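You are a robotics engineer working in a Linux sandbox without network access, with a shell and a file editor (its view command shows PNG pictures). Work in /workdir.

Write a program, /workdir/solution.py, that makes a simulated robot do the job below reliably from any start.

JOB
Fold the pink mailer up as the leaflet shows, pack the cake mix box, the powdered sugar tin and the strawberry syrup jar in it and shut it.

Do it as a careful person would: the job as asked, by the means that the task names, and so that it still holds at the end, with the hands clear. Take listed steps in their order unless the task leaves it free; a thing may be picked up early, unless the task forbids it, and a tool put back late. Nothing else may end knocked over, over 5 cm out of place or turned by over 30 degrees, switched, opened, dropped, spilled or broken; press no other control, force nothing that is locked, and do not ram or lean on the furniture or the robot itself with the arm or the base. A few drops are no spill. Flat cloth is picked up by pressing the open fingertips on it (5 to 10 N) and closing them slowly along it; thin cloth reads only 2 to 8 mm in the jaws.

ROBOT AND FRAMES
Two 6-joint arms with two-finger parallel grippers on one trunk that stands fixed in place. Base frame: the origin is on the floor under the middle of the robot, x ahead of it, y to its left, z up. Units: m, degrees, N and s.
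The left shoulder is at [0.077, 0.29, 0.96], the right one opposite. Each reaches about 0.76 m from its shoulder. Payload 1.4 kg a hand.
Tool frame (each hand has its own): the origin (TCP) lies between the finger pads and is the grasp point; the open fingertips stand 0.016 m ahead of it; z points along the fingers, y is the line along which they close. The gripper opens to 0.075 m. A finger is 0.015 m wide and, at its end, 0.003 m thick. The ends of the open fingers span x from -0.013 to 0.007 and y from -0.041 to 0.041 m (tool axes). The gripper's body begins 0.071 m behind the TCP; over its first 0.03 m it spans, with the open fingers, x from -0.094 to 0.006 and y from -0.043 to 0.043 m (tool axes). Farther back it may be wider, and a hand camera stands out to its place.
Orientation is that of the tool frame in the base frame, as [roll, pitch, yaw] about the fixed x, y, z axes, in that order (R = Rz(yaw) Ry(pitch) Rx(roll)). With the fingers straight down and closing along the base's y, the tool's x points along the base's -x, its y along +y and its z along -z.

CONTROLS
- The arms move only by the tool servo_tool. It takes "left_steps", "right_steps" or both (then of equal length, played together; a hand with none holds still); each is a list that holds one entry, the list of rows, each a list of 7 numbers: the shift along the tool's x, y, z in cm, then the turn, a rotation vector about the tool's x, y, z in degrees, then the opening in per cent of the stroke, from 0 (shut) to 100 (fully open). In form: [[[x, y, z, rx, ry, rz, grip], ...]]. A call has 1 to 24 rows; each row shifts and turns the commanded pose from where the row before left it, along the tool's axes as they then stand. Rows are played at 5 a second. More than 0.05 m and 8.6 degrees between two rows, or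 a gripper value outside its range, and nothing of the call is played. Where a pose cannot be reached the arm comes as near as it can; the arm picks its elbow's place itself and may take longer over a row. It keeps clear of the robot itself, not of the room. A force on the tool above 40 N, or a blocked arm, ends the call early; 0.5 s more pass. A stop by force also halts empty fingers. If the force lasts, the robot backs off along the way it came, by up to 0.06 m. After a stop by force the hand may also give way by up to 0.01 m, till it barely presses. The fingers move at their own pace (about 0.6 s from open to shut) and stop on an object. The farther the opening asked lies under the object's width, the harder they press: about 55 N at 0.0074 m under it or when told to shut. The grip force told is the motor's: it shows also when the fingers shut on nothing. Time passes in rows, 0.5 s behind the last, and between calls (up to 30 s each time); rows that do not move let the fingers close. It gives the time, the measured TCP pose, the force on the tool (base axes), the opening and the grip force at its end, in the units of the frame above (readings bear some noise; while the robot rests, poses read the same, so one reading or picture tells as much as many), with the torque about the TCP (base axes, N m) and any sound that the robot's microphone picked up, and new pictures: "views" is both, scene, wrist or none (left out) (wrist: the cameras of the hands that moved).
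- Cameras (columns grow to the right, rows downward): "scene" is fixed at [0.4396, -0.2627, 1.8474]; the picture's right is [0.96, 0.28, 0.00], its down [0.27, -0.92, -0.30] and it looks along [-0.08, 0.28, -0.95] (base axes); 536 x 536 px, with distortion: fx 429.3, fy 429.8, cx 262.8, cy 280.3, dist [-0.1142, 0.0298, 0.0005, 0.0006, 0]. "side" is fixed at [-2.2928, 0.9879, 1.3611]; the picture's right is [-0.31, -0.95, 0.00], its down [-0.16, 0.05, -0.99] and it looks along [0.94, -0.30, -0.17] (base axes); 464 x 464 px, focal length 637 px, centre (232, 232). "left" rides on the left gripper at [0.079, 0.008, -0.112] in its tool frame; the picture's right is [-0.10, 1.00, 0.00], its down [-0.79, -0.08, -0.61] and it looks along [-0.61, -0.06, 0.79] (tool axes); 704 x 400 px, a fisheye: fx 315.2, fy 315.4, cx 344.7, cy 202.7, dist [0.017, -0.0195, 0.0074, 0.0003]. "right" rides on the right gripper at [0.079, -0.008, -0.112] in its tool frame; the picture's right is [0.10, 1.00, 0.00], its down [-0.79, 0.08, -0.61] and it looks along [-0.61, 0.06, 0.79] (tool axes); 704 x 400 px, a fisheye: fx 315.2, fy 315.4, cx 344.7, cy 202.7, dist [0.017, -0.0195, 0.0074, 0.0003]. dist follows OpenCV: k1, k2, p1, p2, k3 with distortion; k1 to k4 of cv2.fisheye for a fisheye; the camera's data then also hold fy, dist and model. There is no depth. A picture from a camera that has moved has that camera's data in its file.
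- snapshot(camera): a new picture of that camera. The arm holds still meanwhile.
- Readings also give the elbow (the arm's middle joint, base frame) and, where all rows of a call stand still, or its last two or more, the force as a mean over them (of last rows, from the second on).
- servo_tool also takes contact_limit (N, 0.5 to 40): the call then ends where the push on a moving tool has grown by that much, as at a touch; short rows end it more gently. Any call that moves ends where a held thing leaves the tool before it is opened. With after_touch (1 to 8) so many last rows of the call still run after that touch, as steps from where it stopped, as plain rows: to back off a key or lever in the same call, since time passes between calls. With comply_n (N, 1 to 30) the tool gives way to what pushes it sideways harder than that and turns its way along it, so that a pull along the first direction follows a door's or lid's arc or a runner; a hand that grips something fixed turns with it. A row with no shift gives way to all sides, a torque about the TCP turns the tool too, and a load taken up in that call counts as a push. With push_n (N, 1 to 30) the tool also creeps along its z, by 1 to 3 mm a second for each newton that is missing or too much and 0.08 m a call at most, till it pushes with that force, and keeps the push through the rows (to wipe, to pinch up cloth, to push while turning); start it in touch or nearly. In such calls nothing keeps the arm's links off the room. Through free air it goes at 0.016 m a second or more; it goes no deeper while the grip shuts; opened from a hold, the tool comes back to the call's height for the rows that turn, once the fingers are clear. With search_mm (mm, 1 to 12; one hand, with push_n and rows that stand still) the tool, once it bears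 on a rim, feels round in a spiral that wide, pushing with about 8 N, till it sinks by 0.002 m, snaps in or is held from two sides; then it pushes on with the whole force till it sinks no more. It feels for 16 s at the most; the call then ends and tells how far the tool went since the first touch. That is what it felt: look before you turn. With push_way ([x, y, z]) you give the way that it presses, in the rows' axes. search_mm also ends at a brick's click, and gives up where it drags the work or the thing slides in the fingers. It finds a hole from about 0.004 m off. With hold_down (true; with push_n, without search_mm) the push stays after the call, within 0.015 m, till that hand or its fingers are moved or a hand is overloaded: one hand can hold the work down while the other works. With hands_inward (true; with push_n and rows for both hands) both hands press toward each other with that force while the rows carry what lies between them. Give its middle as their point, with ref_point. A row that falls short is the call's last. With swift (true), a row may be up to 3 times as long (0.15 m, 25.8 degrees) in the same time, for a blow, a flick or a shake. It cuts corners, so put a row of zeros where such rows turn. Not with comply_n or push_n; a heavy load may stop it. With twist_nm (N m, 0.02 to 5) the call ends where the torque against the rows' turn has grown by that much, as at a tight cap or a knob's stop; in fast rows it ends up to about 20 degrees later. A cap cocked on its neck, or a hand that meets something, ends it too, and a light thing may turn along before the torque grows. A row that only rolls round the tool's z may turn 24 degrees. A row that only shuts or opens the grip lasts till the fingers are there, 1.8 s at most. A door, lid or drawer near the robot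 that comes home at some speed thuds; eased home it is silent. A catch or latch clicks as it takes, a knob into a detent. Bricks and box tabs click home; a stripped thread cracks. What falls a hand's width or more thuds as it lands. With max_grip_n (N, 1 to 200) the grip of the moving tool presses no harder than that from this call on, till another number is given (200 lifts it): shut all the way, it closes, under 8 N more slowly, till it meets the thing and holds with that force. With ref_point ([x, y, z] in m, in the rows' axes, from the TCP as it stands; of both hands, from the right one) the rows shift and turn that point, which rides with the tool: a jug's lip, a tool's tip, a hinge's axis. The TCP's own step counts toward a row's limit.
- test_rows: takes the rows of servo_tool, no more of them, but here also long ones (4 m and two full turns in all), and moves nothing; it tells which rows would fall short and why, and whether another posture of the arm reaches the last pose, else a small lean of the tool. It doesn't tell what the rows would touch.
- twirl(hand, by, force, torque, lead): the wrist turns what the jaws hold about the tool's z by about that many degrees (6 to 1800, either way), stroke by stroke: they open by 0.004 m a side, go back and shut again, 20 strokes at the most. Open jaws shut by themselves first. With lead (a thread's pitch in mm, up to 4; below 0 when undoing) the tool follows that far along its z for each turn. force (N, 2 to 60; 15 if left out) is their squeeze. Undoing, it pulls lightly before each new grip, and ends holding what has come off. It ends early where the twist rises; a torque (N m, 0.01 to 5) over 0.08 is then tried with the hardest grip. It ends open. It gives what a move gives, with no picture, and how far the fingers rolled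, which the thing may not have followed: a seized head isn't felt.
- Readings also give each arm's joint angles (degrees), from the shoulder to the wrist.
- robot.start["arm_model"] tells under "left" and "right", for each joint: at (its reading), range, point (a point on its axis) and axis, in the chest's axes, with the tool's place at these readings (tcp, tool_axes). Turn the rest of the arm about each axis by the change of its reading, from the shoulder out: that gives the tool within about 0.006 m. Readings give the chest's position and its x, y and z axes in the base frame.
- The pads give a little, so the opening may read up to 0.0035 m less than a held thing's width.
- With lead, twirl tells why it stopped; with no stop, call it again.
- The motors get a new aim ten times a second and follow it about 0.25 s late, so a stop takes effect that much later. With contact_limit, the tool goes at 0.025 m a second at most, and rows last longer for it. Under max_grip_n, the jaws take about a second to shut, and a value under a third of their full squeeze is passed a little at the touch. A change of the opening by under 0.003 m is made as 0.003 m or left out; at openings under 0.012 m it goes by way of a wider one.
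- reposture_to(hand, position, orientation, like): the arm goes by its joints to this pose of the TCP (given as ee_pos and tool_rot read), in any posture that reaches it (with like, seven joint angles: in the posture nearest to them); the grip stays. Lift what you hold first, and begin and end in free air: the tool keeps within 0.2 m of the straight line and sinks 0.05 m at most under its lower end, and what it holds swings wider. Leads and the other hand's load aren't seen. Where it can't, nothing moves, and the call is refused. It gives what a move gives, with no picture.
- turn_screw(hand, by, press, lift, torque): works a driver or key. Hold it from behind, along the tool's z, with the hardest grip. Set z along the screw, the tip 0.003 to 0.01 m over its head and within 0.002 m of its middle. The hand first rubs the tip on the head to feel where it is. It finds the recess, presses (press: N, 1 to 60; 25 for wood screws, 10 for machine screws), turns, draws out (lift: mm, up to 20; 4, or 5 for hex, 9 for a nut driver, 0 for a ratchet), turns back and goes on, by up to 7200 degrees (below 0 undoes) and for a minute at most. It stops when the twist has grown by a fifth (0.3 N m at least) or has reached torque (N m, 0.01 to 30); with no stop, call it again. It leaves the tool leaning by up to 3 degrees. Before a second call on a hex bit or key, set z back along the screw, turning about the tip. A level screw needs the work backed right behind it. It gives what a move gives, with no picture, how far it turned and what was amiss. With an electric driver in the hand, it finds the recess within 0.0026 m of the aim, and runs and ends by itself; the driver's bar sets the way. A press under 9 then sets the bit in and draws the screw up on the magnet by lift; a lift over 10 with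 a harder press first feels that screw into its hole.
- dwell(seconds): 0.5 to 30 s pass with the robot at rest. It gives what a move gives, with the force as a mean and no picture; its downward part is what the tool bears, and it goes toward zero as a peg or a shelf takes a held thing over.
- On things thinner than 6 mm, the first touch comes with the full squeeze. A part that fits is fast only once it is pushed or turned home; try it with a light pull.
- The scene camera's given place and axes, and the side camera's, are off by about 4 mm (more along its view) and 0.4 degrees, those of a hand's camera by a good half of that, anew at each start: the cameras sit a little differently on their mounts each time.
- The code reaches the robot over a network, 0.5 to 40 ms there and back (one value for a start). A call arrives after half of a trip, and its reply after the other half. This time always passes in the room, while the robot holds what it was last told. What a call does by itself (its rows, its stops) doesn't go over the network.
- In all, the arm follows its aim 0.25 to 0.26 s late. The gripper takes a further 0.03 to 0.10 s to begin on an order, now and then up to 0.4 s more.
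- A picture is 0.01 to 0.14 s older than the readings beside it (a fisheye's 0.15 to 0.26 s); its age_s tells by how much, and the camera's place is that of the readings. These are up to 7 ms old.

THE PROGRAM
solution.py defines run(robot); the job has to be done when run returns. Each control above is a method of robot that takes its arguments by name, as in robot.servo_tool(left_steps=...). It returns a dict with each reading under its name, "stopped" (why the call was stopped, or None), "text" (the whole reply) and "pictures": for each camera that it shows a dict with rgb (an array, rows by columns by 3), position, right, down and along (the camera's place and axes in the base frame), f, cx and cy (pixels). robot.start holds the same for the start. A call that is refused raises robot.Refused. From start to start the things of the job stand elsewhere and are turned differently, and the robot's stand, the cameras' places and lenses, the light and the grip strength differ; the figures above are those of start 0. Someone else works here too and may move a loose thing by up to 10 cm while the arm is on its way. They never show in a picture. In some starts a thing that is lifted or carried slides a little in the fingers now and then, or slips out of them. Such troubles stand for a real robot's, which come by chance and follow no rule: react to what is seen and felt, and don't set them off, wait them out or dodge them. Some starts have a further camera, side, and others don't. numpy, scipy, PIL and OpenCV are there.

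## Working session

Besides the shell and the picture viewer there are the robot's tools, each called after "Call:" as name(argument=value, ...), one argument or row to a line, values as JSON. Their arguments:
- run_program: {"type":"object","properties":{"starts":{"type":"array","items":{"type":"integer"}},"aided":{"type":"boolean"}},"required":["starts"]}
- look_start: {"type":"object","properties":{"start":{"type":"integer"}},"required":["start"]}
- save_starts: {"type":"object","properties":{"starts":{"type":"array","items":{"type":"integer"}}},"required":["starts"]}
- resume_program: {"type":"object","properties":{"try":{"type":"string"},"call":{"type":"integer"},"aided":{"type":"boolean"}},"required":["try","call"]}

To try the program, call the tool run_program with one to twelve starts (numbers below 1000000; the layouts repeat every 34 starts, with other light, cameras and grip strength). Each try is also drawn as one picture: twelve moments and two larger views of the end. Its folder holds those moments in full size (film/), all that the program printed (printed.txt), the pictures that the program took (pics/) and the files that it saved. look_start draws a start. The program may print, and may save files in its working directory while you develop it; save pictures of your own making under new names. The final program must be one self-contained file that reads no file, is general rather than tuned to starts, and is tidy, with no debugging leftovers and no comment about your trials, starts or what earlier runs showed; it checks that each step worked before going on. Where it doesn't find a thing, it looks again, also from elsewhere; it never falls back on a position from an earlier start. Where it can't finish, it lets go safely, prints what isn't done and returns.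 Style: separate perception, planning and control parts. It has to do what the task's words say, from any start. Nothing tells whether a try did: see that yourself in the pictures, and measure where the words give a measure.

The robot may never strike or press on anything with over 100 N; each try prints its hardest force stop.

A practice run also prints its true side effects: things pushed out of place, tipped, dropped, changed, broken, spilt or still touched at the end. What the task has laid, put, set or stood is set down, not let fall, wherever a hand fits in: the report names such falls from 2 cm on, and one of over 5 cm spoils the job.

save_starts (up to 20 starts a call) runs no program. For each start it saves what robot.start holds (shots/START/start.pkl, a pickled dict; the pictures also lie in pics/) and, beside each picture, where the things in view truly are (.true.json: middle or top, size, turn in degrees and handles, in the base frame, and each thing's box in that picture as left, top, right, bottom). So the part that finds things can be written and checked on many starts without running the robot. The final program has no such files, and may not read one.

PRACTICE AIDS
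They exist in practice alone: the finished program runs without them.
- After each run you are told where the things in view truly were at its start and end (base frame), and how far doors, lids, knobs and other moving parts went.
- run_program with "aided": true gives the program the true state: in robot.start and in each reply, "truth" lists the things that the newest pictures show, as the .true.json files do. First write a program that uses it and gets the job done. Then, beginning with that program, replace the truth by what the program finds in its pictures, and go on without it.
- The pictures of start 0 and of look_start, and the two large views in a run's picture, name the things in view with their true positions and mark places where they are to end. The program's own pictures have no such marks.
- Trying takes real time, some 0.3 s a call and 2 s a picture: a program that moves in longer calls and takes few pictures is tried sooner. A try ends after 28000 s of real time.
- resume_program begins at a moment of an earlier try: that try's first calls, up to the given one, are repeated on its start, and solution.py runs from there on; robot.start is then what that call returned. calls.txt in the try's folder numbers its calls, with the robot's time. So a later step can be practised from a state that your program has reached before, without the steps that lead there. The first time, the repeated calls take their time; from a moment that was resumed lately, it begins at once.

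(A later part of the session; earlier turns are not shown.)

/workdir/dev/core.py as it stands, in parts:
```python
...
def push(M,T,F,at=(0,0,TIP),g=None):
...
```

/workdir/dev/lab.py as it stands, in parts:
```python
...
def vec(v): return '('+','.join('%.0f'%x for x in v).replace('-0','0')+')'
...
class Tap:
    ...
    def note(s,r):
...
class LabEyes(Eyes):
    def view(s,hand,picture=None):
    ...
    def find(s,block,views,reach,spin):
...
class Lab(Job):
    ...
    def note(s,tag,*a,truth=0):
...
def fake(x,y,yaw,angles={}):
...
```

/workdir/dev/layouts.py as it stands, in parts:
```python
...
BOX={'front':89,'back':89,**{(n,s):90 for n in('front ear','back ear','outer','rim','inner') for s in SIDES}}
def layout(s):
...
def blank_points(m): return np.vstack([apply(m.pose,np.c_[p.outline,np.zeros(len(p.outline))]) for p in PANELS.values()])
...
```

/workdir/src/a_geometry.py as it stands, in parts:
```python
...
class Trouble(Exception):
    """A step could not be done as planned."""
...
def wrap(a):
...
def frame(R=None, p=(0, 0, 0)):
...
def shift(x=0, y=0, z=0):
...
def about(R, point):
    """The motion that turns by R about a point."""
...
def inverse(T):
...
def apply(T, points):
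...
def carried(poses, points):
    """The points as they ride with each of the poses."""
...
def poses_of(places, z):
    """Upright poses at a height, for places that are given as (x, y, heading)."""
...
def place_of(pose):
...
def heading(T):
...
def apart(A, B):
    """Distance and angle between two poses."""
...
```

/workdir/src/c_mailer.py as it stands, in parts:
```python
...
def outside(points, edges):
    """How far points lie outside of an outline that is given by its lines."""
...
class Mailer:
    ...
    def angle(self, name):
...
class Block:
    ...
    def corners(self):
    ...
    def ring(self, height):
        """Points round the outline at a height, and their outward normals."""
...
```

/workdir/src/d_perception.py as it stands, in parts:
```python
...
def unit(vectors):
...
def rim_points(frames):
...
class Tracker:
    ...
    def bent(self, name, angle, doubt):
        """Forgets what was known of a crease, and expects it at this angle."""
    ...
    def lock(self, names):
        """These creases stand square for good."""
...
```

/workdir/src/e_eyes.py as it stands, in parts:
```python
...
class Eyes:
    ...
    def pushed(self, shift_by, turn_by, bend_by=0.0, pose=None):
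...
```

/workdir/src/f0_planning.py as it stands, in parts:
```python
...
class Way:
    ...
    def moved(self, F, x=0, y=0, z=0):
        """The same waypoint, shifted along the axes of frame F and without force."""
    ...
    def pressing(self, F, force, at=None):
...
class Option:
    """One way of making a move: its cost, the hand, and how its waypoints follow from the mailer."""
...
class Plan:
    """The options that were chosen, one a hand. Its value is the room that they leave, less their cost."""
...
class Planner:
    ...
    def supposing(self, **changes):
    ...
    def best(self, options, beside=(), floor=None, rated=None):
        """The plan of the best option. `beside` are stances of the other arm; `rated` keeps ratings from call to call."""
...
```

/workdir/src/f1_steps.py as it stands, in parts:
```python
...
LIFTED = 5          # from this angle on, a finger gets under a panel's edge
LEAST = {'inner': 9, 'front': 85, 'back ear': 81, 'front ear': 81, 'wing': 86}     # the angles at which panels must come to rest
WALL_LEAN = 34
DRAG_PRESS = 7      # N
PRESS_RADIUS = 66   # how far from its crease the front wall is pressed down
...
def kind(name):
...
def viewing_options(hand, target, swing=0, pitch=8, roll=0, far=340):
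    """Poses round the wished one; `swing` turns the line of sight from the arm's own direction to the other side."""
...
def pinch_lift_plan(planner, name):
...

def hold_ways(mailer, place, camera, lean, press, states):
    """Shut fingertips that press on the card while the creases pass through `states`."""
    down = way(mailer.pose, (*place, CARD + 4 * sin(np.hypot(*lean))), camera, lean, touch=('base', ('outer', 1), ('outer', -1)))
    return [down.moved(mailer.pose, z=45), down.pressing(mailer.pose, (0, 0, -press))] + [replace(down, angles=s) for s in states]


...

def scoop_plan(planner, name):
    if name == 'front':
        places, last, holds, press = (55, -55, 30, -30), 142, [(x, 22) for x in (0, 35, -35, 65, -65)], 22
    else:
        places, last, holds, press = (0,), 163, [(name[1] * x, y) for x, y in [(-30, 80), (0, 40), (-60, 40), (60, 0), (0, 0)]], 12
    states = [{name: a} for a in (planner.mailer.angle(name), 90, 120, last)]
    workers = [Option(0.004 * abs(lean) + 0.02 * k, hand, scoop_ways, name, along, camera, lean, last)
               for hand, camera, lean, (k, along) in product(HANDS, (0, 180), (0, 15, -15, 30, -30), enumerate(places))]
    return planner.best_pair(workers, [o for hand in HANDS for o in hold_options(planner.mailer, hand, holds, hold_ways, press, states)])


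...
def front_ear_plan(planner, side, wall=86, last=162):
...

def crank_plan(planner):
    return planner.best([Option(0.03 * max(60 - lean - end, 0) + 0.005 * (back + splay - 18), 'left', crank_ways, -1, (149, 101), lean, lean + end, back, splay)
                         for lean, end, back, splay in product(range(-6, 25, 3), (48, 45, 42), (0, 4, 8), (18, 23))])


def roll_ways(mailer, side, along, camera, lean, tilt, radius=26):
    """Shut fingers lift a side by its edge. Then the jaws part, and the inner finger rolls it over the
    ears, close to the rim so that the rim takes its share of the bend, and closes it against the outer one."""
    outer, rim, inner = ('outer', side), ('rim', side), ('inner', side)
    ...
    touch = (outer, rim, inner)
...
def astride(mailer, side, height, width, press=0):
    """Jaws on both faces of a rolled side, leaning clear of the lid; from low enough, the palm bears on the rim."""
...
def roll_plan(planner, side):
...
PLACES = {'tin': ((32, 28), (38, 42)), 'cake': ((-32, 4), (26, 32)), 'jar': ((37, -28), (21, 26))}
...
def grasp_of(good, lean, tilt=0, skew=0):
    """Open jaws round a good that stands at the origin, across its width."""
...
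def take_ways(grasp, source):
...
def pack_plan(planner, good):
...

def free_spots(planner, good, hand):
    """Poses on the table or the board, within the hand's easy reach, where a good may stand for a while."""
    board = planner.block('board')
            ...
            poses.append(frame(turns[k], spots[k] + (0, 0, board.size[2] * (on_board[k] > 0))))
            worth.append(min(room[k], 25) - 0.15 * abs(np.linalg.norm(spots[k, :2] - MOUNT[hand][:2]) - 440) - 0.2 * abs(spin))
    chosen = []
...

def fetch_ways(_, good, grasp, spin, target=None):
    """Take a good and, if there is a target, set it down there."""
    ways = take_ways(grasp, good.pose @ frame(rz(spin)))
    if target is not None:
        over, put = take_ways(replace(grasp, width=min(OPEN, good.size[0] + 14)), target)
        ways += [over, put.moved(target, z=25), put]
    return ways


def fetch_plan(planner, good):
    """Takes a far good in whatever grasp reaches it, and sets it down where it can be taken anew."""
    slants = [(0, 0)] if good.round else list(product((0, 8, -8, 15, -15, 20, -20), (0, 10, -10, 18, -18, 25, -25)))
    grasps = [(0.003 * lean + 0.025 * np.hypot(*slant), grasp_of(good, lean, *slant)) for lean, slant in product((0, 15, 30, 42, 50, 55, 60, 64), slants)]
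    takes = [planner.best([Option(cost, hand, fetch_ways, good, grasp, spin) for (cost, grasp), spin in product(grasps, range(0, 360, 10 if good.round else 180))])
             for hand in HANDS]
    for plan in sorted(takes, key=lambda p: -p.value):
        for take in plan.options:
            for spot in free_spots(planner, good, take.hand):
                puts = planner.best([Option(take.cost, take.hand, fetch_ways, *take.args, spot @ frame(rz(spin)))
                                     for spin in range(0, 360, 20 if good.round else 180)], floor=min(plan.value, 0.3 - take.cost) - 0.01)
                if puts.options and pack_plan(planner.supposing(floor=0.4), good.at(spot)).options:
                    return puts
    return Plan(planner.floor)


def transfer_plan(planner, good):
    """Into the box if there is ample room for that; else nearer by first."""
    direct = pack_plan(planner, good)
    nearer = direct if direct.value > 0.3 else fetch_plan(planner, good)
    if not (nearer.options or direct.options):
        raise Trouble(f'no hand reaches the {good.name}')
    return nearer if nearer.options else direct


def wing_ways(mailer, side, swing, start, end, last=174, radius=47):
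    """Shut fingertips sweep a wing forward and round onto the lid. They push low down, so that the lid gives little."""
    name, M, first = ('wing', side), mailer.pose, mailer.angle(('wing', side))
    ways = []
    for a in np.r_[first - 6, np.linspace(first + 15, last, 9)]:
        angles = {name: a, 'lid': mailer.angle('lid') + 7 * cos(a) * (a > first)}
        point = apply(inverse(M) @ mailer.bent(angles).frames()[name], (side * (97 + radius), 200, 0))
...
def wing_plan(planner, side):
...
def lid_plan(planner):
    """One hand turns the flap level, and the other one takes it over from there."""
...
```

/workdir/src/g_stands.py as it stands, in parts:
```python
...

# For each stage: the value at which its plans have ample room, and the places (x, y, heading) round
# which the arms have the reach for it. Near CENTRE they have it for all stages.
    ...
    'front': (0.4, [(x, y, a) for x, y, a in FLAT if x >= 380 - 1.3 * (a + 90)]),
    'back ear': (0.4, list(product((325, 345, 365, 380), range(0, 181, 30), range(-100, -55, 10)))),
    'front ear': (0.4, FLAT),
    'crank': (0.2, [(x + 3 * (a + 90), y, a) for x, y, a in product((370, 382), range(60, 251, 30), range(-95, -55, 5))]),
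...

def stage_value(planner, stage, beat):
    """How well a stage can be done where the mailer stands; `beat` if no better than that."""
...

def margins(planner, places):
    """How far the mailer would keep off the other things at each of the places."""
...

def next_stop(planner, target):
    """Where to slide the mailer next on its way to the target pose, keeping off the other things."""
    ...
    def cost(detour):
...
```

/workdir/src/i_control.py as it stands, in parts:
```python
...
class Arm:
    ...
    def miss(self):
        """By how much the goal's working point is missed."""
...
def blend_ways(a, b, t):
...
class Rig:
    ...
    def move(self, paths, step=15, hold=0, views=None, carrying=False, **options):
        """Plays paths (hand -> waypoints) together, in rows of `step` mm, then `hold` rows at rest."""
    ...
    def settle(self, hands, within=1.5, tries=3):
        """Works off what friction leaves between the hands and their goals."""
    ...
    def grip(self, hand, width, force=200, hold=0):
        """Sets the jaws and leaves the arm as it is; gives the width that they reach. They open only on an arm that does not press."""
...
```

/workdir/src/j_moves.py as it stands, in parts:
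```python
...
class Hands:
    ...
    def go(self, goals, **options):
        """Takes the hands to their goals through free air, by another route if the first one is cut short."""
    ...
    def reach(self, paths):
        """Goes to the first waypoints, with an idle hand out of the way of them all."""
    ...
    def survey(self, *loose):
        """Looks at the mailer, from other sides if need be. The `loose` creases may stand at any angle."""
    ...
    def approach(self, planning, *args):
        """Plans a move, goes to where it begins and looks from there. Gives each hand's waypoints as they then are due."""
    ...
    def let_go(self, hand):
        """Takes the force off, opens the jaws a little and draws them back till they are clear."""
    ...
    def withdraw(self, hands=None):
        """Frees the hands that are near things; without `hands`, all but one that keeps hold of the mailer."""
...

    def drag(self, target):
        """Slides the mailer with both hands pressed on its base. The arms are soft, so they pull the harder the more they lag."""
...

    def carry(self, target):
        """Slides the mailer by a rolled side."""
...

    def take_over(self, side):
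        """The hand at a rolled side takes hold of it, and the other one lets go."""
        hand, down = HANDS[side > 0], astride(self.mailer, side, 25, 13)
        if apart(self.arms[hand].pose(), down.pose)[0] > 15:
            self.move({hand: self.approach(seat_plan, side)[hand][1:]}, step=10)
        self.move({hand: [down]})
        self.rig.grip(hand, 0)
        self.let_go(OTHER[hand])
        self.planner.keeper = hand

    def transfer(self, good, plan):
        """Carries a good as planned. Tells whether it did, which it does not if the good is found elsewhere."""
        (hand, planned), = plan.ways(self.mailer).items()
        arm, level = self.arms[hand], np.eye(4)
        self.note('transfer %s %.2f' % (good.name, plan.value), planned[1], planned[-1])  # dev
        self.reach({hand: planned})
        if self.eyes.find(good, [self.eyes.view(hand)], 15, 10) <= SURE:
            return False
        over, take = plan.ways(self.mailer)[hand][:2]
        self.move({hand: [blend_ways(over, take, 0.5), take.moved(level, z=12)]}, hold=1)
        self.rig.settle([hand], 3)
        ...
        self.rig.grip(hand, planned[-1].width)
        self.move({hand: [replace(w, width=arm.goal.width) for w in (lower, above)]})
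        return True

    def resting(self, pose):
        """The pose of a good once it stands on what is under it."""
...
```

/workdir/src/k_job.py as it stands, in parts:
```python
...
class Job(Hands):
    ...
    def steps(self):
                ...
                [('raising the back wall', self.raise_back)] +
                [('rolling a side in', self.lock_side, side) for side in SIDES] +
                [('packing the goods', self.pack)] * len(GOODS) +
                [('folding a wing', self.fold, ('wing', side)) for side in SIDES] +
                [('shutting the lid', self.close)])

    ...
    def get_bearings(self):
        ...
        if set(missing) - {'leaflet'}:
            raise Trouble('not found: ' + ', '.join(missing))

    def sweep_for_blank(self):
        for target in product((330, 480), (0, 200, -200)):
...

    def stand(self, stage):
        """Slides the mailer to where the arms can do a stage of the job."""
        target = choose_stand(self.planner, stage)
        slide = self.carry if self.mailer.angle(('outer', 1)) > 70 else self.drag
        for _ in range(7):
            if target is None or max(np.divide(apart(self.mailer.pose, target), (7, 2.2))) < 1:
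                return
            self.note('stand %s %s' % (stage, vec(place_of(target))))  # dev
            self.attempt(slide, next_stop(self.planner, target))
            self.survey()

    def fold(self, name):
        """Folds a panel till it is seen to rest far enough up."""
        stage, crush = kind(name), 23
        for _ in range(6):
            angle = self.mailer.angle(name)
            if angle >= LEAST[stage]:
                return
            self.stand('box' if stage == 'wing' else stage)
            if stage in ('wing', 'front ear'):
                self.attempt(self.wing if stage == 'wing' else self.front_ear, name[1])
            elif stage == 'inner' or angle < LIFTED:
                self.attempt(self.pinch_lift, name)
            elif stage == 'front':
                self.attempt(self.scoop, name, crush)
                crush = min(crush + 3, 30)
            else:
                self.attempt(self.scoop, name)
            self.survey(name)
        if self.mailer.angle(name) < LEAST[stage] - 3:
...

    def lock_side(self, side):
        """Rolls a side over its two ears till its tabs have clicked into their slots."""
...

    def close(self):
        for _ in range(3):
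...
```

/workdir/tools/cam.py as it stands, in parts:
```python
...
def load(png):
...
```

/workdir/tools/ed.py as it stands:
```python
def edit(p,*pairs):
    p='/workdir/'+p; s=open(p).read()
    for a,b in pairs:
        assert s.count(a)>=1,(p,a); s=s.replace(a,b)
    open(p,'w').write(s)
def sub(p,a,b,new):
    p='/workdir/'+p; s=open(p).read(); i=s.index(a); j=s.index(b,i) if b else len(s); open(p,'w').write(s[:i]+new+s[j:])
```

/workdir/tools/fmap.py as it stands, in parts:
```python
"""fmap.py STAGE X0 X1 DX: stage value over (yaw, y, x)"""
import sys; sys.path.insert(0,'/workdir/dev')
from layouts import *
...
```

```bash
cd /workdir && cat > /tmp/e4.py <<'E'
from ed import *
sub('src/f1_steps.py','def hold_ways(','def scoop_plan','''def press_way(F, place, camera, lean, touch):
    """Shut fingertips on the plane of frame F."""
    return way(F, (*place, 4 * sin(np.hypot(*lean))), camera, lean, touch=touch)


def hold_ways(mailer, place, camera, lean, press, states):
    """Shut fingertips that press on the card while the creases pass through `states`."""
    down = press_way(mailer.pose @ shift(z=CARD), place, camera, lean, ('base', ('outer', 1), ('outer', -1)))
    return [down.moved(mailer.pose, z=45), down.pressing(mailer.pose, (0, 0, -press))] + [replace(down, angles=s) for s in states]


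def hold_options(F, hand, places, make, *args, tilts=(22, 40), step=0.05):
    """Options for pressing at one of the places in frame F; each place costs `step` more than the one before."""
    toward = np.degrees(np.arctan2(*apply(inverse(F), MOUNT[hand])[1::-1]))
    leans = [(0, 0)] + list(product(tilts, (0, 35, -35, 70, -70, 105, -105)))
    return [Option(0.004 * tilt + step * k, hand, make, place, toward + camera, (tilt * cos(toward + side), tilt * sin(toward + side)), *args)
            for (k, place), (tilt, side), camera in product(enumerate(places), leans, (0, 50, -50, 95, -95))
            if tilt < 30 or abs(wrap(side - camera)) <= 125]


''')
edit('src/f1_steps.py',("hold_options(planner.mailer, ","hold_options(planner.mailer.pose, "),
("DRAG_PRESS = 7      # N","DRAG_PRESS, BOARD_PRESS = 7, 18     # N"))
sub('src/f1_steps.py','def crank_plan(','def roll_ways','''def crank_side(mailer):
    """The side of the ear by which the back wall is raised: that toward which the mailer lies or points."""
    return -1 if mailer.pose[1, 3] + 3 * wrap(heading(mailer.pose) + 90) > 0 else 1


def crank_plan(planner):
    side = crank_side(planner.mailer)
    return planner.best([Option(0.03 * max(60 - lean - end, 0) + 0.005 * (back + splay - 18), HANDS[side > 0], crank_ways,
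                                side, (149, 101), lean, lean + end, back, splay)
                         for lean, end, back, splay in product(range(-6, 25, 3), (48, 45, 42), (0, 4, 8), (18, 23))])


''')
sub('src/f1_steps.py','def fetch_ways(','def wing_ways','''def fetch_ways(_, good, grasp, spin, target=None):
    """Take a good and, if there is a target, set it down there."""
    ways = take_ways(grasp, good.pose @ frame(rz(spin)))
    if target is not None:
        over, put = take_ways(replace(grasp, width=min(OPEN, good.size[0] + 14)), target)
        ways += [over, put.moved(target, z=25), put]
    return ways


def take_plan(planner, good, hand):
    """Takes a good in whatever grasp reaches it."""
    slants = [(0, 0)] if good.round else list(product((0, 8, -8, 15, -15), (0, 10, -10, 18, -18)))
    grasps = [(0.003 * lean + 0.025 * np.hypot(*slant), grasp_of(good, lean, *slant)) for lean, slant in product((0, 15, 30, 42, 50, 55), slants)]
    spins = range(0, 360, 10 if good.round else 180)
    return planner.best([Option(cost, hand, fetch_ways, good, grasp, spin) for (cost, grasp), spin in product(grasps, spins)])


def take_value(planner, moved, good):
    """How well a good could be taken if things stood elsewhere; `moved` gives their motions by name."""
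    supposed = planner.supposing(floor=0, blocks=[b.at(moved.get(b.name, np.eye(4)) @ b.pose) for b in planner.blocks])
    return max(take_plan(supposed, supposed.block(good.name), hand).value for hand in HANDS)


def fetch_plan(planner, good):
    """Takes a far good and sets it down where it can be taken anew."""
    for plan in sorted((take_plan(planner, good, hand) for hand in HANDS), key=lambda p: -p.value):
        for take in plan.options:
            for spot in free_spots(planner, good, take.hand):
                puts = planner.best([Option(take.cost, take.hand, fetch_ways, *take.args, spot @ frame(rz(spin)))
                                     for spin in range(0, 360, 20 if good.round else 180)], floor=min(plan.value, 0.6 - take.cost) - 0.01)
                if puts.options and pack_plan(planner.supposing(floor=0.4), good.at(spot)).options:
                    return puts
    return Plan(planner.floor)


def nudge_ways(_, place, camera, lean, good):
    """Shut fingertips push one end of the cake box aside, so that it turns."""
    start = way(good.pose, (*place, 13), camera, lean, touch=('board',), room=5)
    end = replace(start.moved(good.pose, x=-np.sign(place[0]) * 48, y=-np.sign(place[1]) * 6), touch=('board', good.name))
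    return [start.moved(good.pose, z=50), start, end.pressing(good.pose, (-np.sign(place[0]), 0, 0))]


def nudge_plan(planner, good):
    """Turns a cake box that lies across the arms' way toward one of them."""
    plans, now = [Plan(planner.floor)], take_value(planner, {}, good)
    others = [b for b in planner.blocks if b.name in PLACES and b is not good]
    for face, end in product(SIDES, SIDES):
        motion = good.pose @ about(rz(face * end * 27), (0, -end * 25, 0)) @ inverse(good.pose)
        foot = apply(motion @ good.pose, np.c_[np.vstack([good.outline, good.outline * (1, 0)]), np.zeros(8)])
        gain = take_value(planner, {good.name: motion}, good) - now
        if gain > 0.15 and all(outside(apply(inverse(b.pose), foot), b.edges).min() > 0 for b in others):
            plan = planner.supposing(floor=0.2).best([o for hand in HANDS for o in hold_options(
                good.pose, hand, [(face * 43, end * 42)], nudge_ways, good, tilts=(22, 40, 50))])
            plans += [Plan(min(plan.value, now + gain), plan.options)] * bool(plan.options)
    return max(plans, key=lambda p: p.value)


def shove_ways(_, place, camera, lean, board, by):
    """Shut fingertips press on the board and take it along."""
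    down = press_way(board.pose @ shift(z=board.size[2]), place, camera, lean, ('board',))
    along = [replace(down.moved(np.eye(4), *by * t), touch=('board', 'palm', *PLACES)) for t in (0.5, 1)]
    return [down.moved(board.pose, z=45), down] + along + [along[-1].moved(board.pose, z=45)]


def shove_plan(planner, by):
    """Shifts the board by a vector. The nearer the fingers are to the line along which its middle goes, the less it turns."""
    board = planner.block('board')
    x, y, _ = unit(by) @ board.pose[:3, :3]
    places = sorted(product((-110, -80, -45, 0, 45, 80, 110), (-62, 0, 62)), key=lambda p: abs(p[0] * y - p[1] * x) - 0.2 * (p[0] * x + p[1] * y))
    return planner.best([o for hand in HANDS for o in hold_options(board.pose, hand, places, shove_ways, board, by, tilts=(22, 40, 52), step=0.025)])


''')
sub('src/g_stands.py','# For each stage','def stage_value','''# For each stage: the value at which its plans have ample room, and the places (x, y, heading) round which the
# arms have the reach for it. Near CENTRE they have it for all stages. Each place has its mirror image.
CENTRE = (380, 95, -88)
FLAT = list(product((325, 345, 365, 385, 405, 425), range(0, 241, 30), range(-100, -45, 10)))
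STAGES = {
    'inner': (0.5, FLAT),
    'front': (0.4, [(x, y, a) for x, y, a in FLAT if x >= np.interp(a, [-80, -70, -60], [380, 360, 325])]),
    'back ear': (0.4, list(product((325, 345, 365, 380), range(0, 181, 30), range(-100, -55, 10)))),
    'front ear': (0.4, FLAT),
    'crank': (0.2, [(x + 2.3 * (a + 90), y, a) for x, y, a in product((367, 379), range(45, 251, 25), range(-95, -55, 5))]),
    'box': (0.4, list(product((380, 400, 420), range(5, 131, 30), (-90,))))}


def with_mirrored(places):
    places = np.array(places, float)
    return np.vstack([places, places * (1, -1, -1) - (0, 0, 180)])


def stage_plans(planner, stage):
    """The plans for what is left to do of a stage."""
    mailer = planner.mailer

    def given(angles):
        return planner.supposing(mailer=mailer.bent(angles), keeper=None)

    if stage == 'crank':
        yield crank_plan(planner)
        yield roll_plan(given({'back': 86}), -crank_side(mailer))
    elif stage == 'box':
        angles = {(name, side): 90 for name in ('outer', 'rim', 'inner') for side in SIDES}
        for side in SIDES:
            if mailer.angle(('outer', side)) < 70:
                yield roll_plan(given({}), side)
        for name in [('wing', side) for side in SIDES if mailer.angle(('wing', side)) < 80]:
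            yield wing_plan(given(angles), name[1])
            angles[name] = 90
        yield lid_plan(given({**angles, 'lid': 0, 'flap': 0}))
    else:
        for name in [n for n in NAMES if kind(n) == stage and mailer.angle(n) < LEAST[stage]]:
            if stage == 'front ear':
                yield front_ear_plan(planner, name[1])
                continue
            if mailer.angle(name) < LIFTED:
                yield pinch_lift_plan(planner, name)
            if stage != 'inner':
                yield scoop_plan(given({name: max(mailer.angle(name), 15)}), name)


''')
sub('src/g_stands.py','def margins(','def next_stop','''def margins(planner, places, blocks=None):
    """How far the mailer would keep off the other things at each of the places."""
    frames = np.array(list(Mailer(np.eye(4), planner.mailer.angles).frames().values()))
    rim, poses = rim_points(frames)[::2], poses_of(places, TABLE)
    blocks = [b for b in planner.blocks if b.packed is None] if blocks is None else blocks
    return np.min([np.full(len(poses), 99)] + [outside(carried(inverse(b.pose) @ poses, rim), b.edges).min(1) for b in blocks], axis=0)


def riders(planner):
    """The board and the goods that stand on it."""
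    board = planner.block('board')
    return [b for b in planner.blocks if b.name != 'leaflet' and outside(apply(inverse(board.pose), b.pose[:3, 3]), board.edges) < 0]


def choose_stand(planner, stage):
    """The pose for a stage, or None if the mailer may stay where it is. The board may be in its way, at a cost."""
    here, (ample, places) = place_of(planner.mailer.pose), STAGES[stage]
    places, weights, board = with_mirrored([CENTRE] + places), np.array([1, 1, 3]), riders(planner)
    pressed = np.array(list(product((-1, 1), (-1, 1), [0]))) * ((200, 30, 0) if stage == 'inner' else (110, 70, 0))
    overhang = np.maximum(outside(carried(poses_of(np.vstack([places, here]), TABLE), pressed), planner.table).max(1), 0) / 100
    fixed = margins(planner, places, [b for b in planner.blocks if b not in board and b.packed is None])
    costs = (np.interp(fixed, [-100, 5, 30], [3, 0.15, 0]) + np.interp(margins(planner, places, board), [-100, -50, 0, 6, 30], [2, 0.6, 0.35, 0.15, 0]) +
             cdist(places * weights, with_mirrored([CENTRE]) * weights).min(1) / 1200 +
             np.linalg.norm((places - here) * weights, axis=1) / 2000 + overhang[:-1] + 0.1)
    chosen, value = None, stage_value(planner, stage, planner.floor) - overhang[-1] - (stage == 'crank') * 0.05
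    value = -np.inf if value <= planner.floor else value
    for k in np.argsort(costs)[:25]:
        if ample - costs[k] > value:
            pose = poses_of([places[k]], TABLE)[0]
            supposed = planner.supposing(mailer=replace(planner.mailer, pose=pose))
            found = stage_value(supposed, stage, max(value + costs[k], planner.floor))
            if found > max(value + costs[k], planner.floor):
                chosen, value = pose, found - costs[k]
    return chosen


def board_shifts(planner):
    """Vectors by which the board can be shifted without leaving the table or meeting other things, the shortest first."""
    board, moving = planner.block('board'), riders(planner)
    rim = apply(board.pose, board.ring(0)[0])
    for far, toward in product((30, 45, 60, 80, 105), range(0, 360, 20)):
        by = far * np.array([cos(toward), sin(toward), 0])
        room = [outside(apply(inverse(b.pose), rim + by), b.edges).min() for b in planner.blocks if b not in moving]
        room.append(margins(planner, [place_of(planner.mailer.pose)], [board.at(shift(*by) @ board.pose)])[0])
        if min(room) > 10 and outside(board.pose[:3, 3] + by, planner.table) < -25:
            yield by


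def clearing_shift(planner, target):
    """How to shift the board out of the way of the mailer's target pose; None if it need not be, or cannot."""
    board, place = planner.block('board'), [place_of(target)]
    if margins(planner, place, [board])[0] < 3:
        return next((by for by in board_shifts(planner) if margins(planner, place, [board.at(shift(*by) @ board.pose)])[0] > 15 and
                     shove_plan(planner.supposing(floor=0.2), by).options), None)
    return None


def nearing_shift(planner, good):
    """How to shift the board so that a good on it can be taken better; None if there is no such way."""
    def distance(by):
        return min(np.linalg.norm(good.pose[:3, 3] + by - MOUNT[hand]) for hand in HANDS)

    chosen, value = None, take_value(planner, {}, good) + 0.1
    shifts = sorted(board_shifts(planner), key=distance) if good in riders(planner) else []
    for far in (45, 60, 80, 105):
        for by in [by for by in shifts if abs(np.linalg.norm(by) - far) < 1][:2]:
            found = take_value(planner, {b.name: shift(*by) for b in riders(planner)}, good) - far / 1000
            if found > value and shove_plan(planner.supposing(floor=0), by).options:
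                chosen, value = by, found
    return chosen


''')
sub('src/j_moves.py','    def drag(self','    def carry(self','''    def slide(self, paths, press):
        """Presses shut fingertips on a flat thing and takes it along. The arms are soft, so they pull the harder the more they lag."""
        level = np.eye(4)
        self.move({hand: [ways[1].moved(level, z=8)] for hand, ways in paths.items()})
        self.rig.settle(list(paths), 4, 2)
        self.move({hand: [ways[1].moved(level), ways[1].pressing(level, (0, 0, -press))] for hand, ways in paths.items()}, step=10)
        landed, pulls = {hand: self.arms[hand].miss() for hand in paths}, {}
        for hand, ways in paths.items():
            along = apply(ways[-2].pose, tip()) - apply(ways[1].pose, tip())
            pulls[hand] = 0.55 * press * along / max(np.linalg.norm(along), 10)
        for attempt in range(5):
            self.move({hand: [w.pressing(level, pulls[hand] - (0, 0, press)) for w in ways[-2 if attempt else 2:-1]] for hand, ways in paths.items()}, step=10, hold=1)
            lags = {hand: (self.arms[hand].miss() - landed[hand]) * (1, 1, 0) for hand in paths}
            self.note('lag ' + ' '.join('%s%s' % (vec(lags[h]), vec(pulls[h])) for h in paths))  # dev
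            if max(map(np.linalg.norm, lags.values())) < 3.5:
                break
            for hand, lag in lags.items():
                pull = pulls[hand] + 0.12 * lag
                pulls[hand] = pull * min(1, press / (np.linalg.norm(pull) + 1e-6))
        ends = {hand: ways[-2].moved(level, *-lags[hand]) for hand, ways in paths.items()}
        self.move({hand: [w.pressing(level, (0, 0, -press)), w, w.moved(level, z=45)] for hand, w in ends.items()}, step=15)

    def drag(self, target):
        """Slides the mailer with both hands."""
        self.slide(self.approach(drag_plan, target), DRAG_PRESS)
        self.eyes.pushed(10, 4, 0.5, target)

    def hover(self, plan, block):
        """Goes to where a one-handed move on a thing begins, and looks whether it still stands there. Gives the hand and its waypoints."""
        if not plan.options:
            raise Trouble(f'the hands do not reach the {block.name}')
        (hand, planned), = plan.ways(self.mailer).items()
        self.note('%s %s %.2f' % (plan.options[0].make.__name__[:-5] + hand[0].upper(), block.name, plan.value), planned[1], planned[-1])  # dev
        self.reach({hand: planned})
        if self.eyes.find(block, [self.eyes.view(hand)], 15, 8) <= SURE and block.name != 'board':
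            raise Trouble(f'the {block.name} is no longer in its place')
        return hand, plan.ways(self.mailer)[hand]

    def shove(self, by):
        """Shifts the board, with all that stands on it."""
        hand, ways = self.hover(shove_plan(self.planner, by), self.planner.block('board'))
        self.slide({hand: ways}, BOARD_PRESS)
        for block in riders(self.planner):
            block.pose = shift(*by) @ block.pose

    def nudge(self, good, plan):
        """Turns the cake box with a push."""
        hand, (over, start, end) = self.hover(plan, good)
        self.move({hand: [start.moved(good.pose, z=20)]}, hold=1)
        self.rig.settle([hand], 3)
        self.move({hand: [start, end]}, step=8, hold=1)
        self.move({hand: [blend_ways(end, start, 0.3).moved(good.pose), over]}, step=20)

''')
sub('src/j_moves.py','    def take_over','        self.move({hand: [blend_ways(over, take','''    def take_over(self, side):
        """A hand takes hold of a rolled side, and the other one lets go."""
        hand, holder = HANDS[side > 0], self.planner.keeper
        if apart(self.arms[hand].pose(), astride(self.mailer, side, 25, 13).pose)[0] > 15:
            self.move({hand: self.approach(seat_plan, side)[hand][1:]}, step=10)
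        self.move({hand: [astride(self.mailer, side, 25, 13)]})
        if self.rig.grip(hand, 0) < 5:
            raise Trouble('the jaws missed the side')
        if holder:
            self.let_go(holder)
        self.planner.keeper = hand

    def transfer(self, good, plan):
        """Carries a good as planned."""
        hand, (over, take, *planned) = self.hover(plan, good)
        arm, level = self.arms[hand], np.eye(4)
''')
edit('src/j_moves.py',("for w in (lower, above)]})\n        return True\n","for w in (lower, above)]})\n"))
sub('src/k_job.py','    def stand(self','    def fold(self','''    def stand(self, stage):
        """Slides the mailer to where the arms can do a stage of the job, with the board out of its way."""
        target = choose_stand(self.planner, stage)
        slide = self.carry if self.eyes.tracker.locked else self.drag
        for _ in range(7):
            if target is None or max(np.divide(apart(self.mailer.pose, target), (7, 2.2))) < 1:
                return
            self.note('stand %s %s' % (stage, vec(place_of(target))))  # dev
            by = clearing_shift(self.planner, target)
            if by is None:
                self.attempt(slide, next_stop(self.planner, target))
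                self.survey()
            else:
                self.shift_board(by)

    def shift_board(self, by):
        self.attempt(self.shove, by)
        things = riders(self.planner)
        views = self.locate(self.planner.block('board'), np.linalg.norm(by))
        for good in things:
            self.eyes.find(good, views, np.linalg.norm(by), 20)

    def put_board_back(self):
        for _ in range(3):
            by = (self.home - self.planner.block('board').pose)[:3, 3]
            if np.linalg.norm(by) > 25:
                self.shift_board(by)

''')
edit('src/k_job.py',("[('rolling a side in', self.lock_side, side) for side in SIDES]","[('rolling a side in', self.lock_side)] * len(SIDES)"),
("[('shutting the lid', self.close)])","[('shutting the lid', self.close), ('putting the board back', self.put_board_back)])"),
("            raise Trouble('not found: ' + ', '.join(missing))\n","            raise Trouble('not found: ' + ', '.join(missing))\n        self.home = self.planner.block('board').pose\n"))
sub('src/k_job.py','    def lock_side','    def close(','''    def lock_side(self):
        """Rolls a side over its two ears till its tabs have clicked into their slots."""
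        locked = [side for side in SIDES if ('outer', side) in self.eyes.tracker.locked]
        side = -locked[0] if locked else SIDES[HANDS.index(self.planner.keeper)]
        outer, rim, inner = [(name, side) for name in ('outer', 'rim', 'inner')]
        clicks = self.rig.clicks
        for _ in range(4):
            if locked and self.planner.keeper != HANDS[side < 0]:
                self.attempt(self.take_over, -side)
                self.survey(('back ear', side))
                self.stand('box')
            rolled = self.mailer.angle(outer) > 80 and self.mailer.angle(rim) + self.mailer.angle(inner) > 160
            for last in (105, 112, 120):
                if not rolled and self.mailer.angle(('back ear', side)) < LEAST['back ear']:
                    self.attempt(self.back_ear, side, last)
                    self.survey(('back ear', side))
            self.attempt(self.reseat if rolled else self.roll, side)
            if self.rig.clicks - clicks >= 2:
                break
            self.withdraw()
            self.survey(outer, inner, outer)
        else:
            raise Trouble('the tabs of a side do not click in')
        self.eyes.tracker.lock([outer, rim, inner, ('front ear', side), ('back ear', side)])
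        if locked:
            self.withdraw(HANDS)
            self.survey()

    def pack(self):
        """Packs the nearest good that is not yet in the box. One that is hard to take is first turned or brought nearer."""
        loose = [self.planner.block(good.name) for good in GOODS if self.planner.block(good.name).packed is None]
        good = min(loose, key=lambda g: min(np.linalg.norm(g.pose[:3, 3] - MOUNT[hand]) for hand in HANDS))
        for _ in range(10):
            self.locate(good)
            move, *args = packing_move(self.planner, good)
            if move == 'shift':
                self.shift_board(*args)
            else:
                self.attempt(self.nudge if move == 'turn' else self.transfer, good, *args)
            if outside(apply(inverse(self.mailer.pose), good.pose[:3, 3]), EDGES[0]) < 0:
                self.eyes.find(good, self.survey(), 10, 8)
                good.packed = inverse(self.mailer.pose) @ good.pose
                return
        raise Trouble(f'the {good.name} could not be packed')

    def locate(self, block, reach=30):
        """Finds a thing anew, from other sides and farther round if need be. Gives the views that show it."""
        for swing, pitch, far, more in ((0, 20, 300, 0), (0, 20, 380, 100), (30, 30, 400, 130), (-30, 10, 450, 220)):
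            options = [o for hand in HANDS for o in viewing_options(hand, block.pose[:3, 3], swing, pitch, 0, far + block.size[0] / 3)]
            paths = self.planner.best(options).ways(self.mailer)
            if paths:
                self.reach(paths)
                views = [self.eyes.view(hand) for hand in paths]
                if self.eyes.find(block, views, reach + more, 30 if block.name == 'board' else 90) > SURE:
                    if block.name != 'board':
                        block.pose = self.resting(block.pose)
                    return views
        raise Trouble(f'the {block.name} is not to be seen')

''')
edit('src/g_stands.py',('def next_stop(','''def packing_move(planner, good):
    """What to do next to get a good into the box: 'carry' or 'turn' it by a plan, or 'shift' the board by a vector."""
    direct = pack_plan(planner, good)
    if direct.value > 0.3:
        return 'carry', direct
    fetch = fetch_plan(planner, good)
    if fetch.value > 0.45:
        return 'carry', fetch
    turn_plan = Plan(0) if good.round else nudge_plan(planner, good)
    if turn_plan.options:
        return 'turn', turn_plan
    by = nearing_shift(planner, good)
    return ('carry', max(direct, fetch, key=lambda p: p.value)) if by is None else ('shift', by)


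def next_stop('''))
E
PYTHONPATH=tools python3 /tmp/e4.py
cat > tools/packs.py <<'E'
"""packs.py STARTS: stands and packing moves for each layout, offline"""
import sys; sys.path.insert(0,'/workdir/dev')
from layouts import *
L=pickle.load(open('/workdir/dev/leaflets.pkl','rb'))
def shove(p,by):
    pl=shove_plan(p,by); print(' SHOVE%s%.1f'%(vec(by[:2]),pl.value),end='')
    for b in riders(p): b.pose=shift(*by)@b.pose
for s in map(int,sys.argv[1:]):
    m,G=layout(s); p=fake(0,0,0); p.mailer=Mailer(m.pose); p.blocks=[LEAFLET.at(L[s]),board(G),*G.values()]; t=time.time(); home=p.block('board').pose
    p.table=ConvexHull(np.vstack([blank_points(m)]+[b.corners() for b in p.blocks])[:,:2]).equations; print(s,vec(place_of(m.pose)),end=' ')
    for stage,A in [('inner',{('inner',k):18 for k in SIDES}),('front',{'front':87,**{('front ear',k):-25 for k in SIDES}}),('back ear',{('back ear',k):87 for k in SIDES}),('front ear',{('front ear',k):87 for k in SIDES}),('crank',None),('box',BOX)]:
        T=choose_stand(p,stage); n=0; worst=99
        if T is not None:
            by=clearing_shift(p,T)
            if by is not None: shove(p,by)
            while max(np.divide(apart(p.mailer.pose,T),(7,2.2)))>1 and n<7:
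                N=next_stop(p,T); worst=min(worst,margins(p,np.linspace(place_of(p.mailer.pose),place_of(N),8)).min()); p.mailer=replace(p.mailer,pose=N); n+=1
            oh=outside(apply(T,np.array(list(product((-1,1),(-1,1),[0])))*(110,70,0)),p.table).max()
            print(' '+stage[:2]+stage[-1]+'%sx%d'%(vec(place_of(T)),n)+' m%.0f'%worst*int(worst<10)+' oh%.0f'%oh*int(oh>5),end='')
        v=stage_value(p,stage,-.6)
        if v<STAGES[stage][0]-.1: print(' %s=%.2f'%(stage[:2]+stage[-1],v),end='')
        k=crank_side(p.mailer); p.mailer=p.mailer.bent(A or {**BOX,('outer',k):0,('rim',k):0,('inner',k):18})
    for g in sorted(G.values(),key=lambda g:min(np.linalg.norm(g.pose[:3,3]-MOUNT[h]) for h in HANDS)):
        print(' |'+g.name[0],end='')
        for _ in range(5):
            mv,a=packing_move(p,g)
            if mv=='shift': shove(p,a); continue
            if not a.options: print(' NONE',end=''); break
            op=a.options[0]; print(' %s%s%.1f'%(op.make.__name__[0].upper(),op.hand[0],a.value),end='')
            if op.make is pack_ways: break
            if mv=='turn': f,e=np.sign(op.args[0]); g.pose=g.pose@about(rz(f*e*27),(0,-e*25,0))
            else: g.pose=op.args[3]
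        g.packed=shift(*PLACES[g.name][0],3); g.pose=p.mailer.pose@g.packed
    by=(home-p.block('board').pose)[:3,3]
    if np.linalg.norm(by)>25: shove(p,by)
    print(' %.0fs'%(time.time()-t),flush=True)
E
export OMP_NUM_THREADS=1; (timeout 570 python3 tools/packs.py 9 17 19 23 6 13 31 > /tmp/p1 2>&1 &  timeout 570 python3 tools/packs.py 24 25 14 28 33 0 15 > /tmp/p2 2>&1; wait); cat /tmp/p1 /tmp/p2
```

```text
9 (295,187,-71)  frt(325,120,-60)x1 bar=0.28 frr(325,210,-90)x1 m10 SHOVE(-14,-79)0.6 crk(356,195,-95)x1 box(380,95,-88)x1 |c Pr0.6 |t Pr1.0 |j Fr0.8 Pr1.0 SHOVE(14,79)0.8 53s
17 (308,98,-67)  frt(345,90,-60)x1 bar=0.28 frr(345,120,-80)x1 crk(367,145,-90)x1 box(380,95,-88)x1 |c Fr0.9 Pr1.0 |t NONE |j SHOVE(-56,-21)0.9 Fr0.9 Pr1.0 SHOVE(56,21)0.8 34s
19 (376,181,-23)  inr(365,120,-60)x2 m9 bar=0.28 crk(367,145,-90)x1 |c Fr0.9 Pr0.5 |t Fr0.8 Pr1.0 |j SHOVE(-56,-21)0.9 Fr0.9 Pl1.0 SHOVE(56,21)0.8 29s
23 (419,130,-23)  inr(365,120,-70)x2 m-9 bar=0.28 crk(390,95,-85)x1 |c Fr0.9 Pr1.0 |t Pr0.9 |j SHOVE(-80,0)0.9 Fr0.9 Pr1.0 SHOVE(80,0)0.8 29s
6 (278,197,-61)  inr(325,210,-90)x2 frt(325,150,-60)x2 m9 bar=0.28 frr(325,210,-90)x3 m10 crk(356,195,-95)x1 m4 box(380,95,-88)x1 |j Pr1.0 |t Pr1.0 |c Nr0.6 Fr0.6 Pr1.0 35s
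13 (332,172,-31)  inr(325,210,-80)x2 m5 frt(325,180,-50)x1 bar(325,180,-80)x1 bar=0.28 frr=0.20 crk(356,245,-95)x1 box(380,125,-90)x1 |c Fl0.3 Pl1.0 |t Pr1.0 |j Fr0.8 Pr1.0 39s
31 (301,93,-24)  inr(325,120,-80)x2 frt(325,120,-60)x1 bar=0.28 frr(325,150,-90)x1 crk(356,170,-95)x1 m-1 box(380,95,-88)x1 |j Pr1.0 |t Pr1.0 |c Fr0.8 Pr1.0 38s
24 (320,41,-39)  inr(325,60,-80)x2 frt(325,30,-60)x1 frr(325,90,-90)x1 crk(379,95,-90)x3 m4 box(380,35,-90)x1 |j Pr1.0 |t Pr1.0 |c Nr0.2 SHOVE(-60,0)0.9 Fr0.8 Pr1.0 SHOVE(60,0)0.9 59s
25 (276,188,-11)  SHOVE(8,-44)0.9 inr(325,150,-90)x3 frt(325,60,-60)x2 m3 oh8 frr(325,150,-90)x3 m3 crk(368,120,-95)x1 m-35 box(380,35,-90)x1 oh17 |j Pr1.0 |t Pr1.0 |c Nr0.7 Fr0.7 Pr1.0 SHOVE(-8,44)0.9 53s
14 (386,169,-80)  bar(325,120,-80)x1 m-9 oh6 frr(365,120,-80)x1 crk(356,170,-95)x1 m8 crk=0.04 box(380,95,-88)x1 |j Pr1.0 |t Pr1.0 |c Nr0.2 SHOVE(-34,-29)1.0 Fr0.6 Pr1.0 SHOVE(34,29)0.9 54s
28 (364,195,-72)  bar(345,180,-80)x1 m0 bar=0.28 crk(378,195,-85)x1 box(380,125,-90)x1 |j Pr1.0 |t Pr1.0 |c Nr0.6 Fr0.6 Pr0.9 33s
33 (324,165,-49)  inr(365,150,-70)x1 bar=0.28 crk(356,195,-95)x1 box(380,95,-88)x1 |j Pr0.9 |t Pr0.9 |c SHOVE(-56,-21)0.9 Fr0.8 Pr1.0 SHOVE(56,21)0.8 30s
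0 (259,184,-20)  inr(325,180,-90)x5 SHOVE(61,-51)0.8 frt(385,90,-80)x1 bar=0.25 crk(367,120,-90)x1 box(380,65,-90)x1 |j Pr1.0 |t Pr1.0 |c Pr0.9 SHOVE(-61,51)0.9 39s
15 (286,-96,-125)  inr(325,-120,-120)x1 bar=0.28 frr(365,-210,-120)x2 crk(356,-145,-85)x2 m-22 box(380,-95,-92)x1 |j Pr1.0 |t Pr1.0 |c Fr0.8 Pr1.0 42s
```

```bash
cd /workdir && cat > /tmp/t2.py <<'E'
import sys; sys.path[:0]=['/workdir/dev','/workdir/tools']
from fmap import *
for pl in [(330,150,-90),(345,150,-90),(367,150,-90),(400,150,-90),(390,150,-65)]:
    p=fake(*pl,before['crank']); p.floor=-3
    P=crank_plan(p); o=P.options[0]; print(pl,'%.2f'%P.value,'c%.2f'%o.cost,o.args[2:],why(p,'left',o.ways(p.mailer)))
E
python3 /tmp/t2.py
```

```text
(330, 150, -90) -0.98 c0.07 (18, 60, 8, 23) 7[plate0.2 ] 8[plate-0.3 ] 9[plate-0.7 ] 10[plate-0.9 10l.frea:[3,-20,-28]] 11[plate-0.9 -3l.wi:[-94,27,-62]]
(345, 150, -90) -0.28 c0.07 (18, 60, 8, 23) 0[j3=82/r6 ] 1[j3=82/r6 ] 2[j3=82/r6 ] 8[plate0.7 ] 9[plate0.3 ] 10[plate0.1 10l.frea:[3,-20,-28]] 11[plate0.1 -3l.wi:[-94,27,-62]]
(367, 150, -90) 0.25 c0.03 (15, 60, 0, 23) 0[j3=83/r5 ] 1[j3=84/r4 ] 2[j3=84/r4 ] 10[plate0.9 7l.frea:[3,-26,-38]] 11[plate0.4 3l.frea:[3,-31,-48]]
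(400, 150, -90) 0.13 c0.14 (9, 57, 4, 23) 0[j3=81/r7 ] 1[j3=83/r5 ] 2[j3=83/r5 ] 10[ 7l.frea:[3,-26,-38]] 11[ 3l.frea:[3,-31,-48]]
(390, 150, -65) -1.39 c0.04 (18, 60, 8, 18) 7[plate-0.7 ] 8[plate-1.1 ] 9[plate-1.4 10l.frea:[3,-14,-18]] 10[plate-1.4 4l.frea:[3,-14,-18]] 11[plate-1.1 -2l.wi:[-94,41,-62]]
```

```bash
cd /workdir && cat > /tmp/e5.py <<'E'
from ed import *
edit('src/f1_steps.py',
('''def free_spots(planner, good, hand):
    """Poses on the table or the board, within the hand's easy reach, where a good may stand for a while."""''',
'''def free_spots(planner, good, hand, far):
    """Poses on the table or the board, about `far` from the arm's foot, where a good may stand for a while."""'''),
("MOUNT[hand][:2]) - 440)","MOUNT[hand][:2]) - far)"),
("            for spot in free_spots(planner, good, take.hand):","            lean = np.degrees(np.arccos(-take.args[1].pose[2, 2]))\n            for spot in free_spots(planner, good, take.hand, np.interp(lean, [30, 55], [440, 560])):"))
edit('src/g_stands.py',("def nearing_shift(planner, good):","def nearing_shift(planner, good, value):"),
("so that a good on it can be taken better; None if there is no such way.","so that taking a good on it is worth more than `value`; None if there is no such way."),
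("    chosen, value = None, take_value(planner, {}, good) + 0.1\n","    chosen = None\n"),
("""    by = nearing_shift(planner, good)
    return ('carry', max(direct, fetch, key=lambda p: p.value)) if by is None else ('shift', by)""","""    plan = max(direct, fetch, key=lambda p: p.value)
    by = nearing_shift(planner, good, max(plan.value, 0) + 0.1)
    return ('carry', plan) if by is None else ('shift', by)"""),
("product((367, 379), range(45","product((357, 367, 379), range(45"))
edit('src/f1_steps.py',("planner.supposing(floor=0.2).best([o for hand in HANDS for o in hold_options(\n","planner.supposing(floor=0.3).best([o for hand in HANDS for o in hold_options(\n"))
E
PYTHONPATH=tools python3 /tmp/e5.py; export OMP_NUM_THREADS=1; (timeout 570 python3 tools/packs.py 17 13 > /tmp/p1 2>&1 &  timeout 570 python3 tools/packs.py 25 15 > /tmp/p2 2>&1; wait); cat /tmp/p1 /tmp/p2; df -h /workdir | tail -1; du -sh runs; 
cat > tools/sum <<'E'
#!/bin/bash
# sum RUN : short summary of each start of a run
for d in /workdir/runs/$1_*; do echo "### $(basename $d)"; grep -E "^==|^!!|broke|Stopped|END|FAILED|Error|stay where" $d/log.txt | grep -v "left the tool" | sed -E 's/^== ([0-9]+) .* t=([0-9]+) call.*/\1@\2/; s/; the commanded pose.*//; s/\(the readings are from after the stop\)//; s/the force on the tool passed its limit at/F/' | grep -v "broke off: stopped" | awk '/^[0-9]+@/{printf "%s ",$0;next}{print substr($0,1,130)}'; done
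E
chmod +x tools/sum; tools/sum 072 | head -20
```

```text
17 (308,98,-67)  frt(345,90,-60)x1 bar=0.28 frr(345,120,-80)x1 crk(367,145,-90)x1 box(380,95,-88)x1 |c Fr0.9 Pr0.5 |t Fr0.8 Pr1.0 |j SHOVE(-56,-21)0.9 Fr0.9 Pr1.0 SHOVE(56,21)0.8 46s
13 (332,172,-31)  inr(325,210,-80)x2 m5 frt(325,180,-50)x1 bar(325,180,-80)x1 bar=0.28 frr=0.20 crk(356,245,-95)x1 box(380,125,-90)x1 |c SHOVE(-34,-29)0.5 Fr1.0 Pr0.9 |t Pr1.0 |j Fr0.9 Pr1.0 SHOVE(34,29)0.8 46s
25 (276,188,-11)  SHOVE(8,-44)0.9 inr(325,150,-90)x3 frt(325,60,-60)x2 m3 oh8 frr(325,150,-90)x3 m3 crk(368,120,-95)x1 m-35 box(380,35,-90)x1 oh17 |j Pr1.0 |t Pr1.0 |c Nr0.7 Fr0.7 Pr1.0 SHOVE(-8,44)0.9 59s
15 (286,-96,-125)  inr(325,-120,-120)x1 bar=0.28 frr(365,-210,-120)x2 crk(356,-145,-85)x2 m-22 box(380,-95,-92)x1 |j Pr1.0 |t Pr1.0 |c Fr0.8 Pr1.0 57s
/dev/vda        252G  2.7G   79G   4% /
1.2G	runs
### 072_start22
0@0 1@32 2@68 3@95 4@220 5@336 6@385 7@418 8@447 9@480 !! 525.8 row 1 (right hand): F 47 N 
10@575 !! 666.1 row 5 (left hand): F 40 N 
!! 685.2 row 2 (left hand): F 42 N 
Stopped: the tabs of a side do not click in. Not done: rolling a side in, packing the goods, folding a wing, shutting the lid
END t=700 M(378,99,-89.7) r.frea=90 r.ou=90 fr=88 r.ri=80 r.in=100 r.baea=90 ba=89 l.frea=90 l.ou=90 l.ri=70 l.baea=90 l.in=107
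### 072_start30
0@0 1@32 2@60 3@86 4@257 !! 266.8 row 7 (right hand): F 40 N 
5@430 6@479 7@513 Stopped: the front ear does not stay folded. Not done: folding a front ear in, raising the back wall, rolling a side in, packing t
END t=818 M(376,97,-82.5) fr=85 l.frea=102 l.baea=83 l.in=16 r.frea=94 r.baea=87 r.in=20
```

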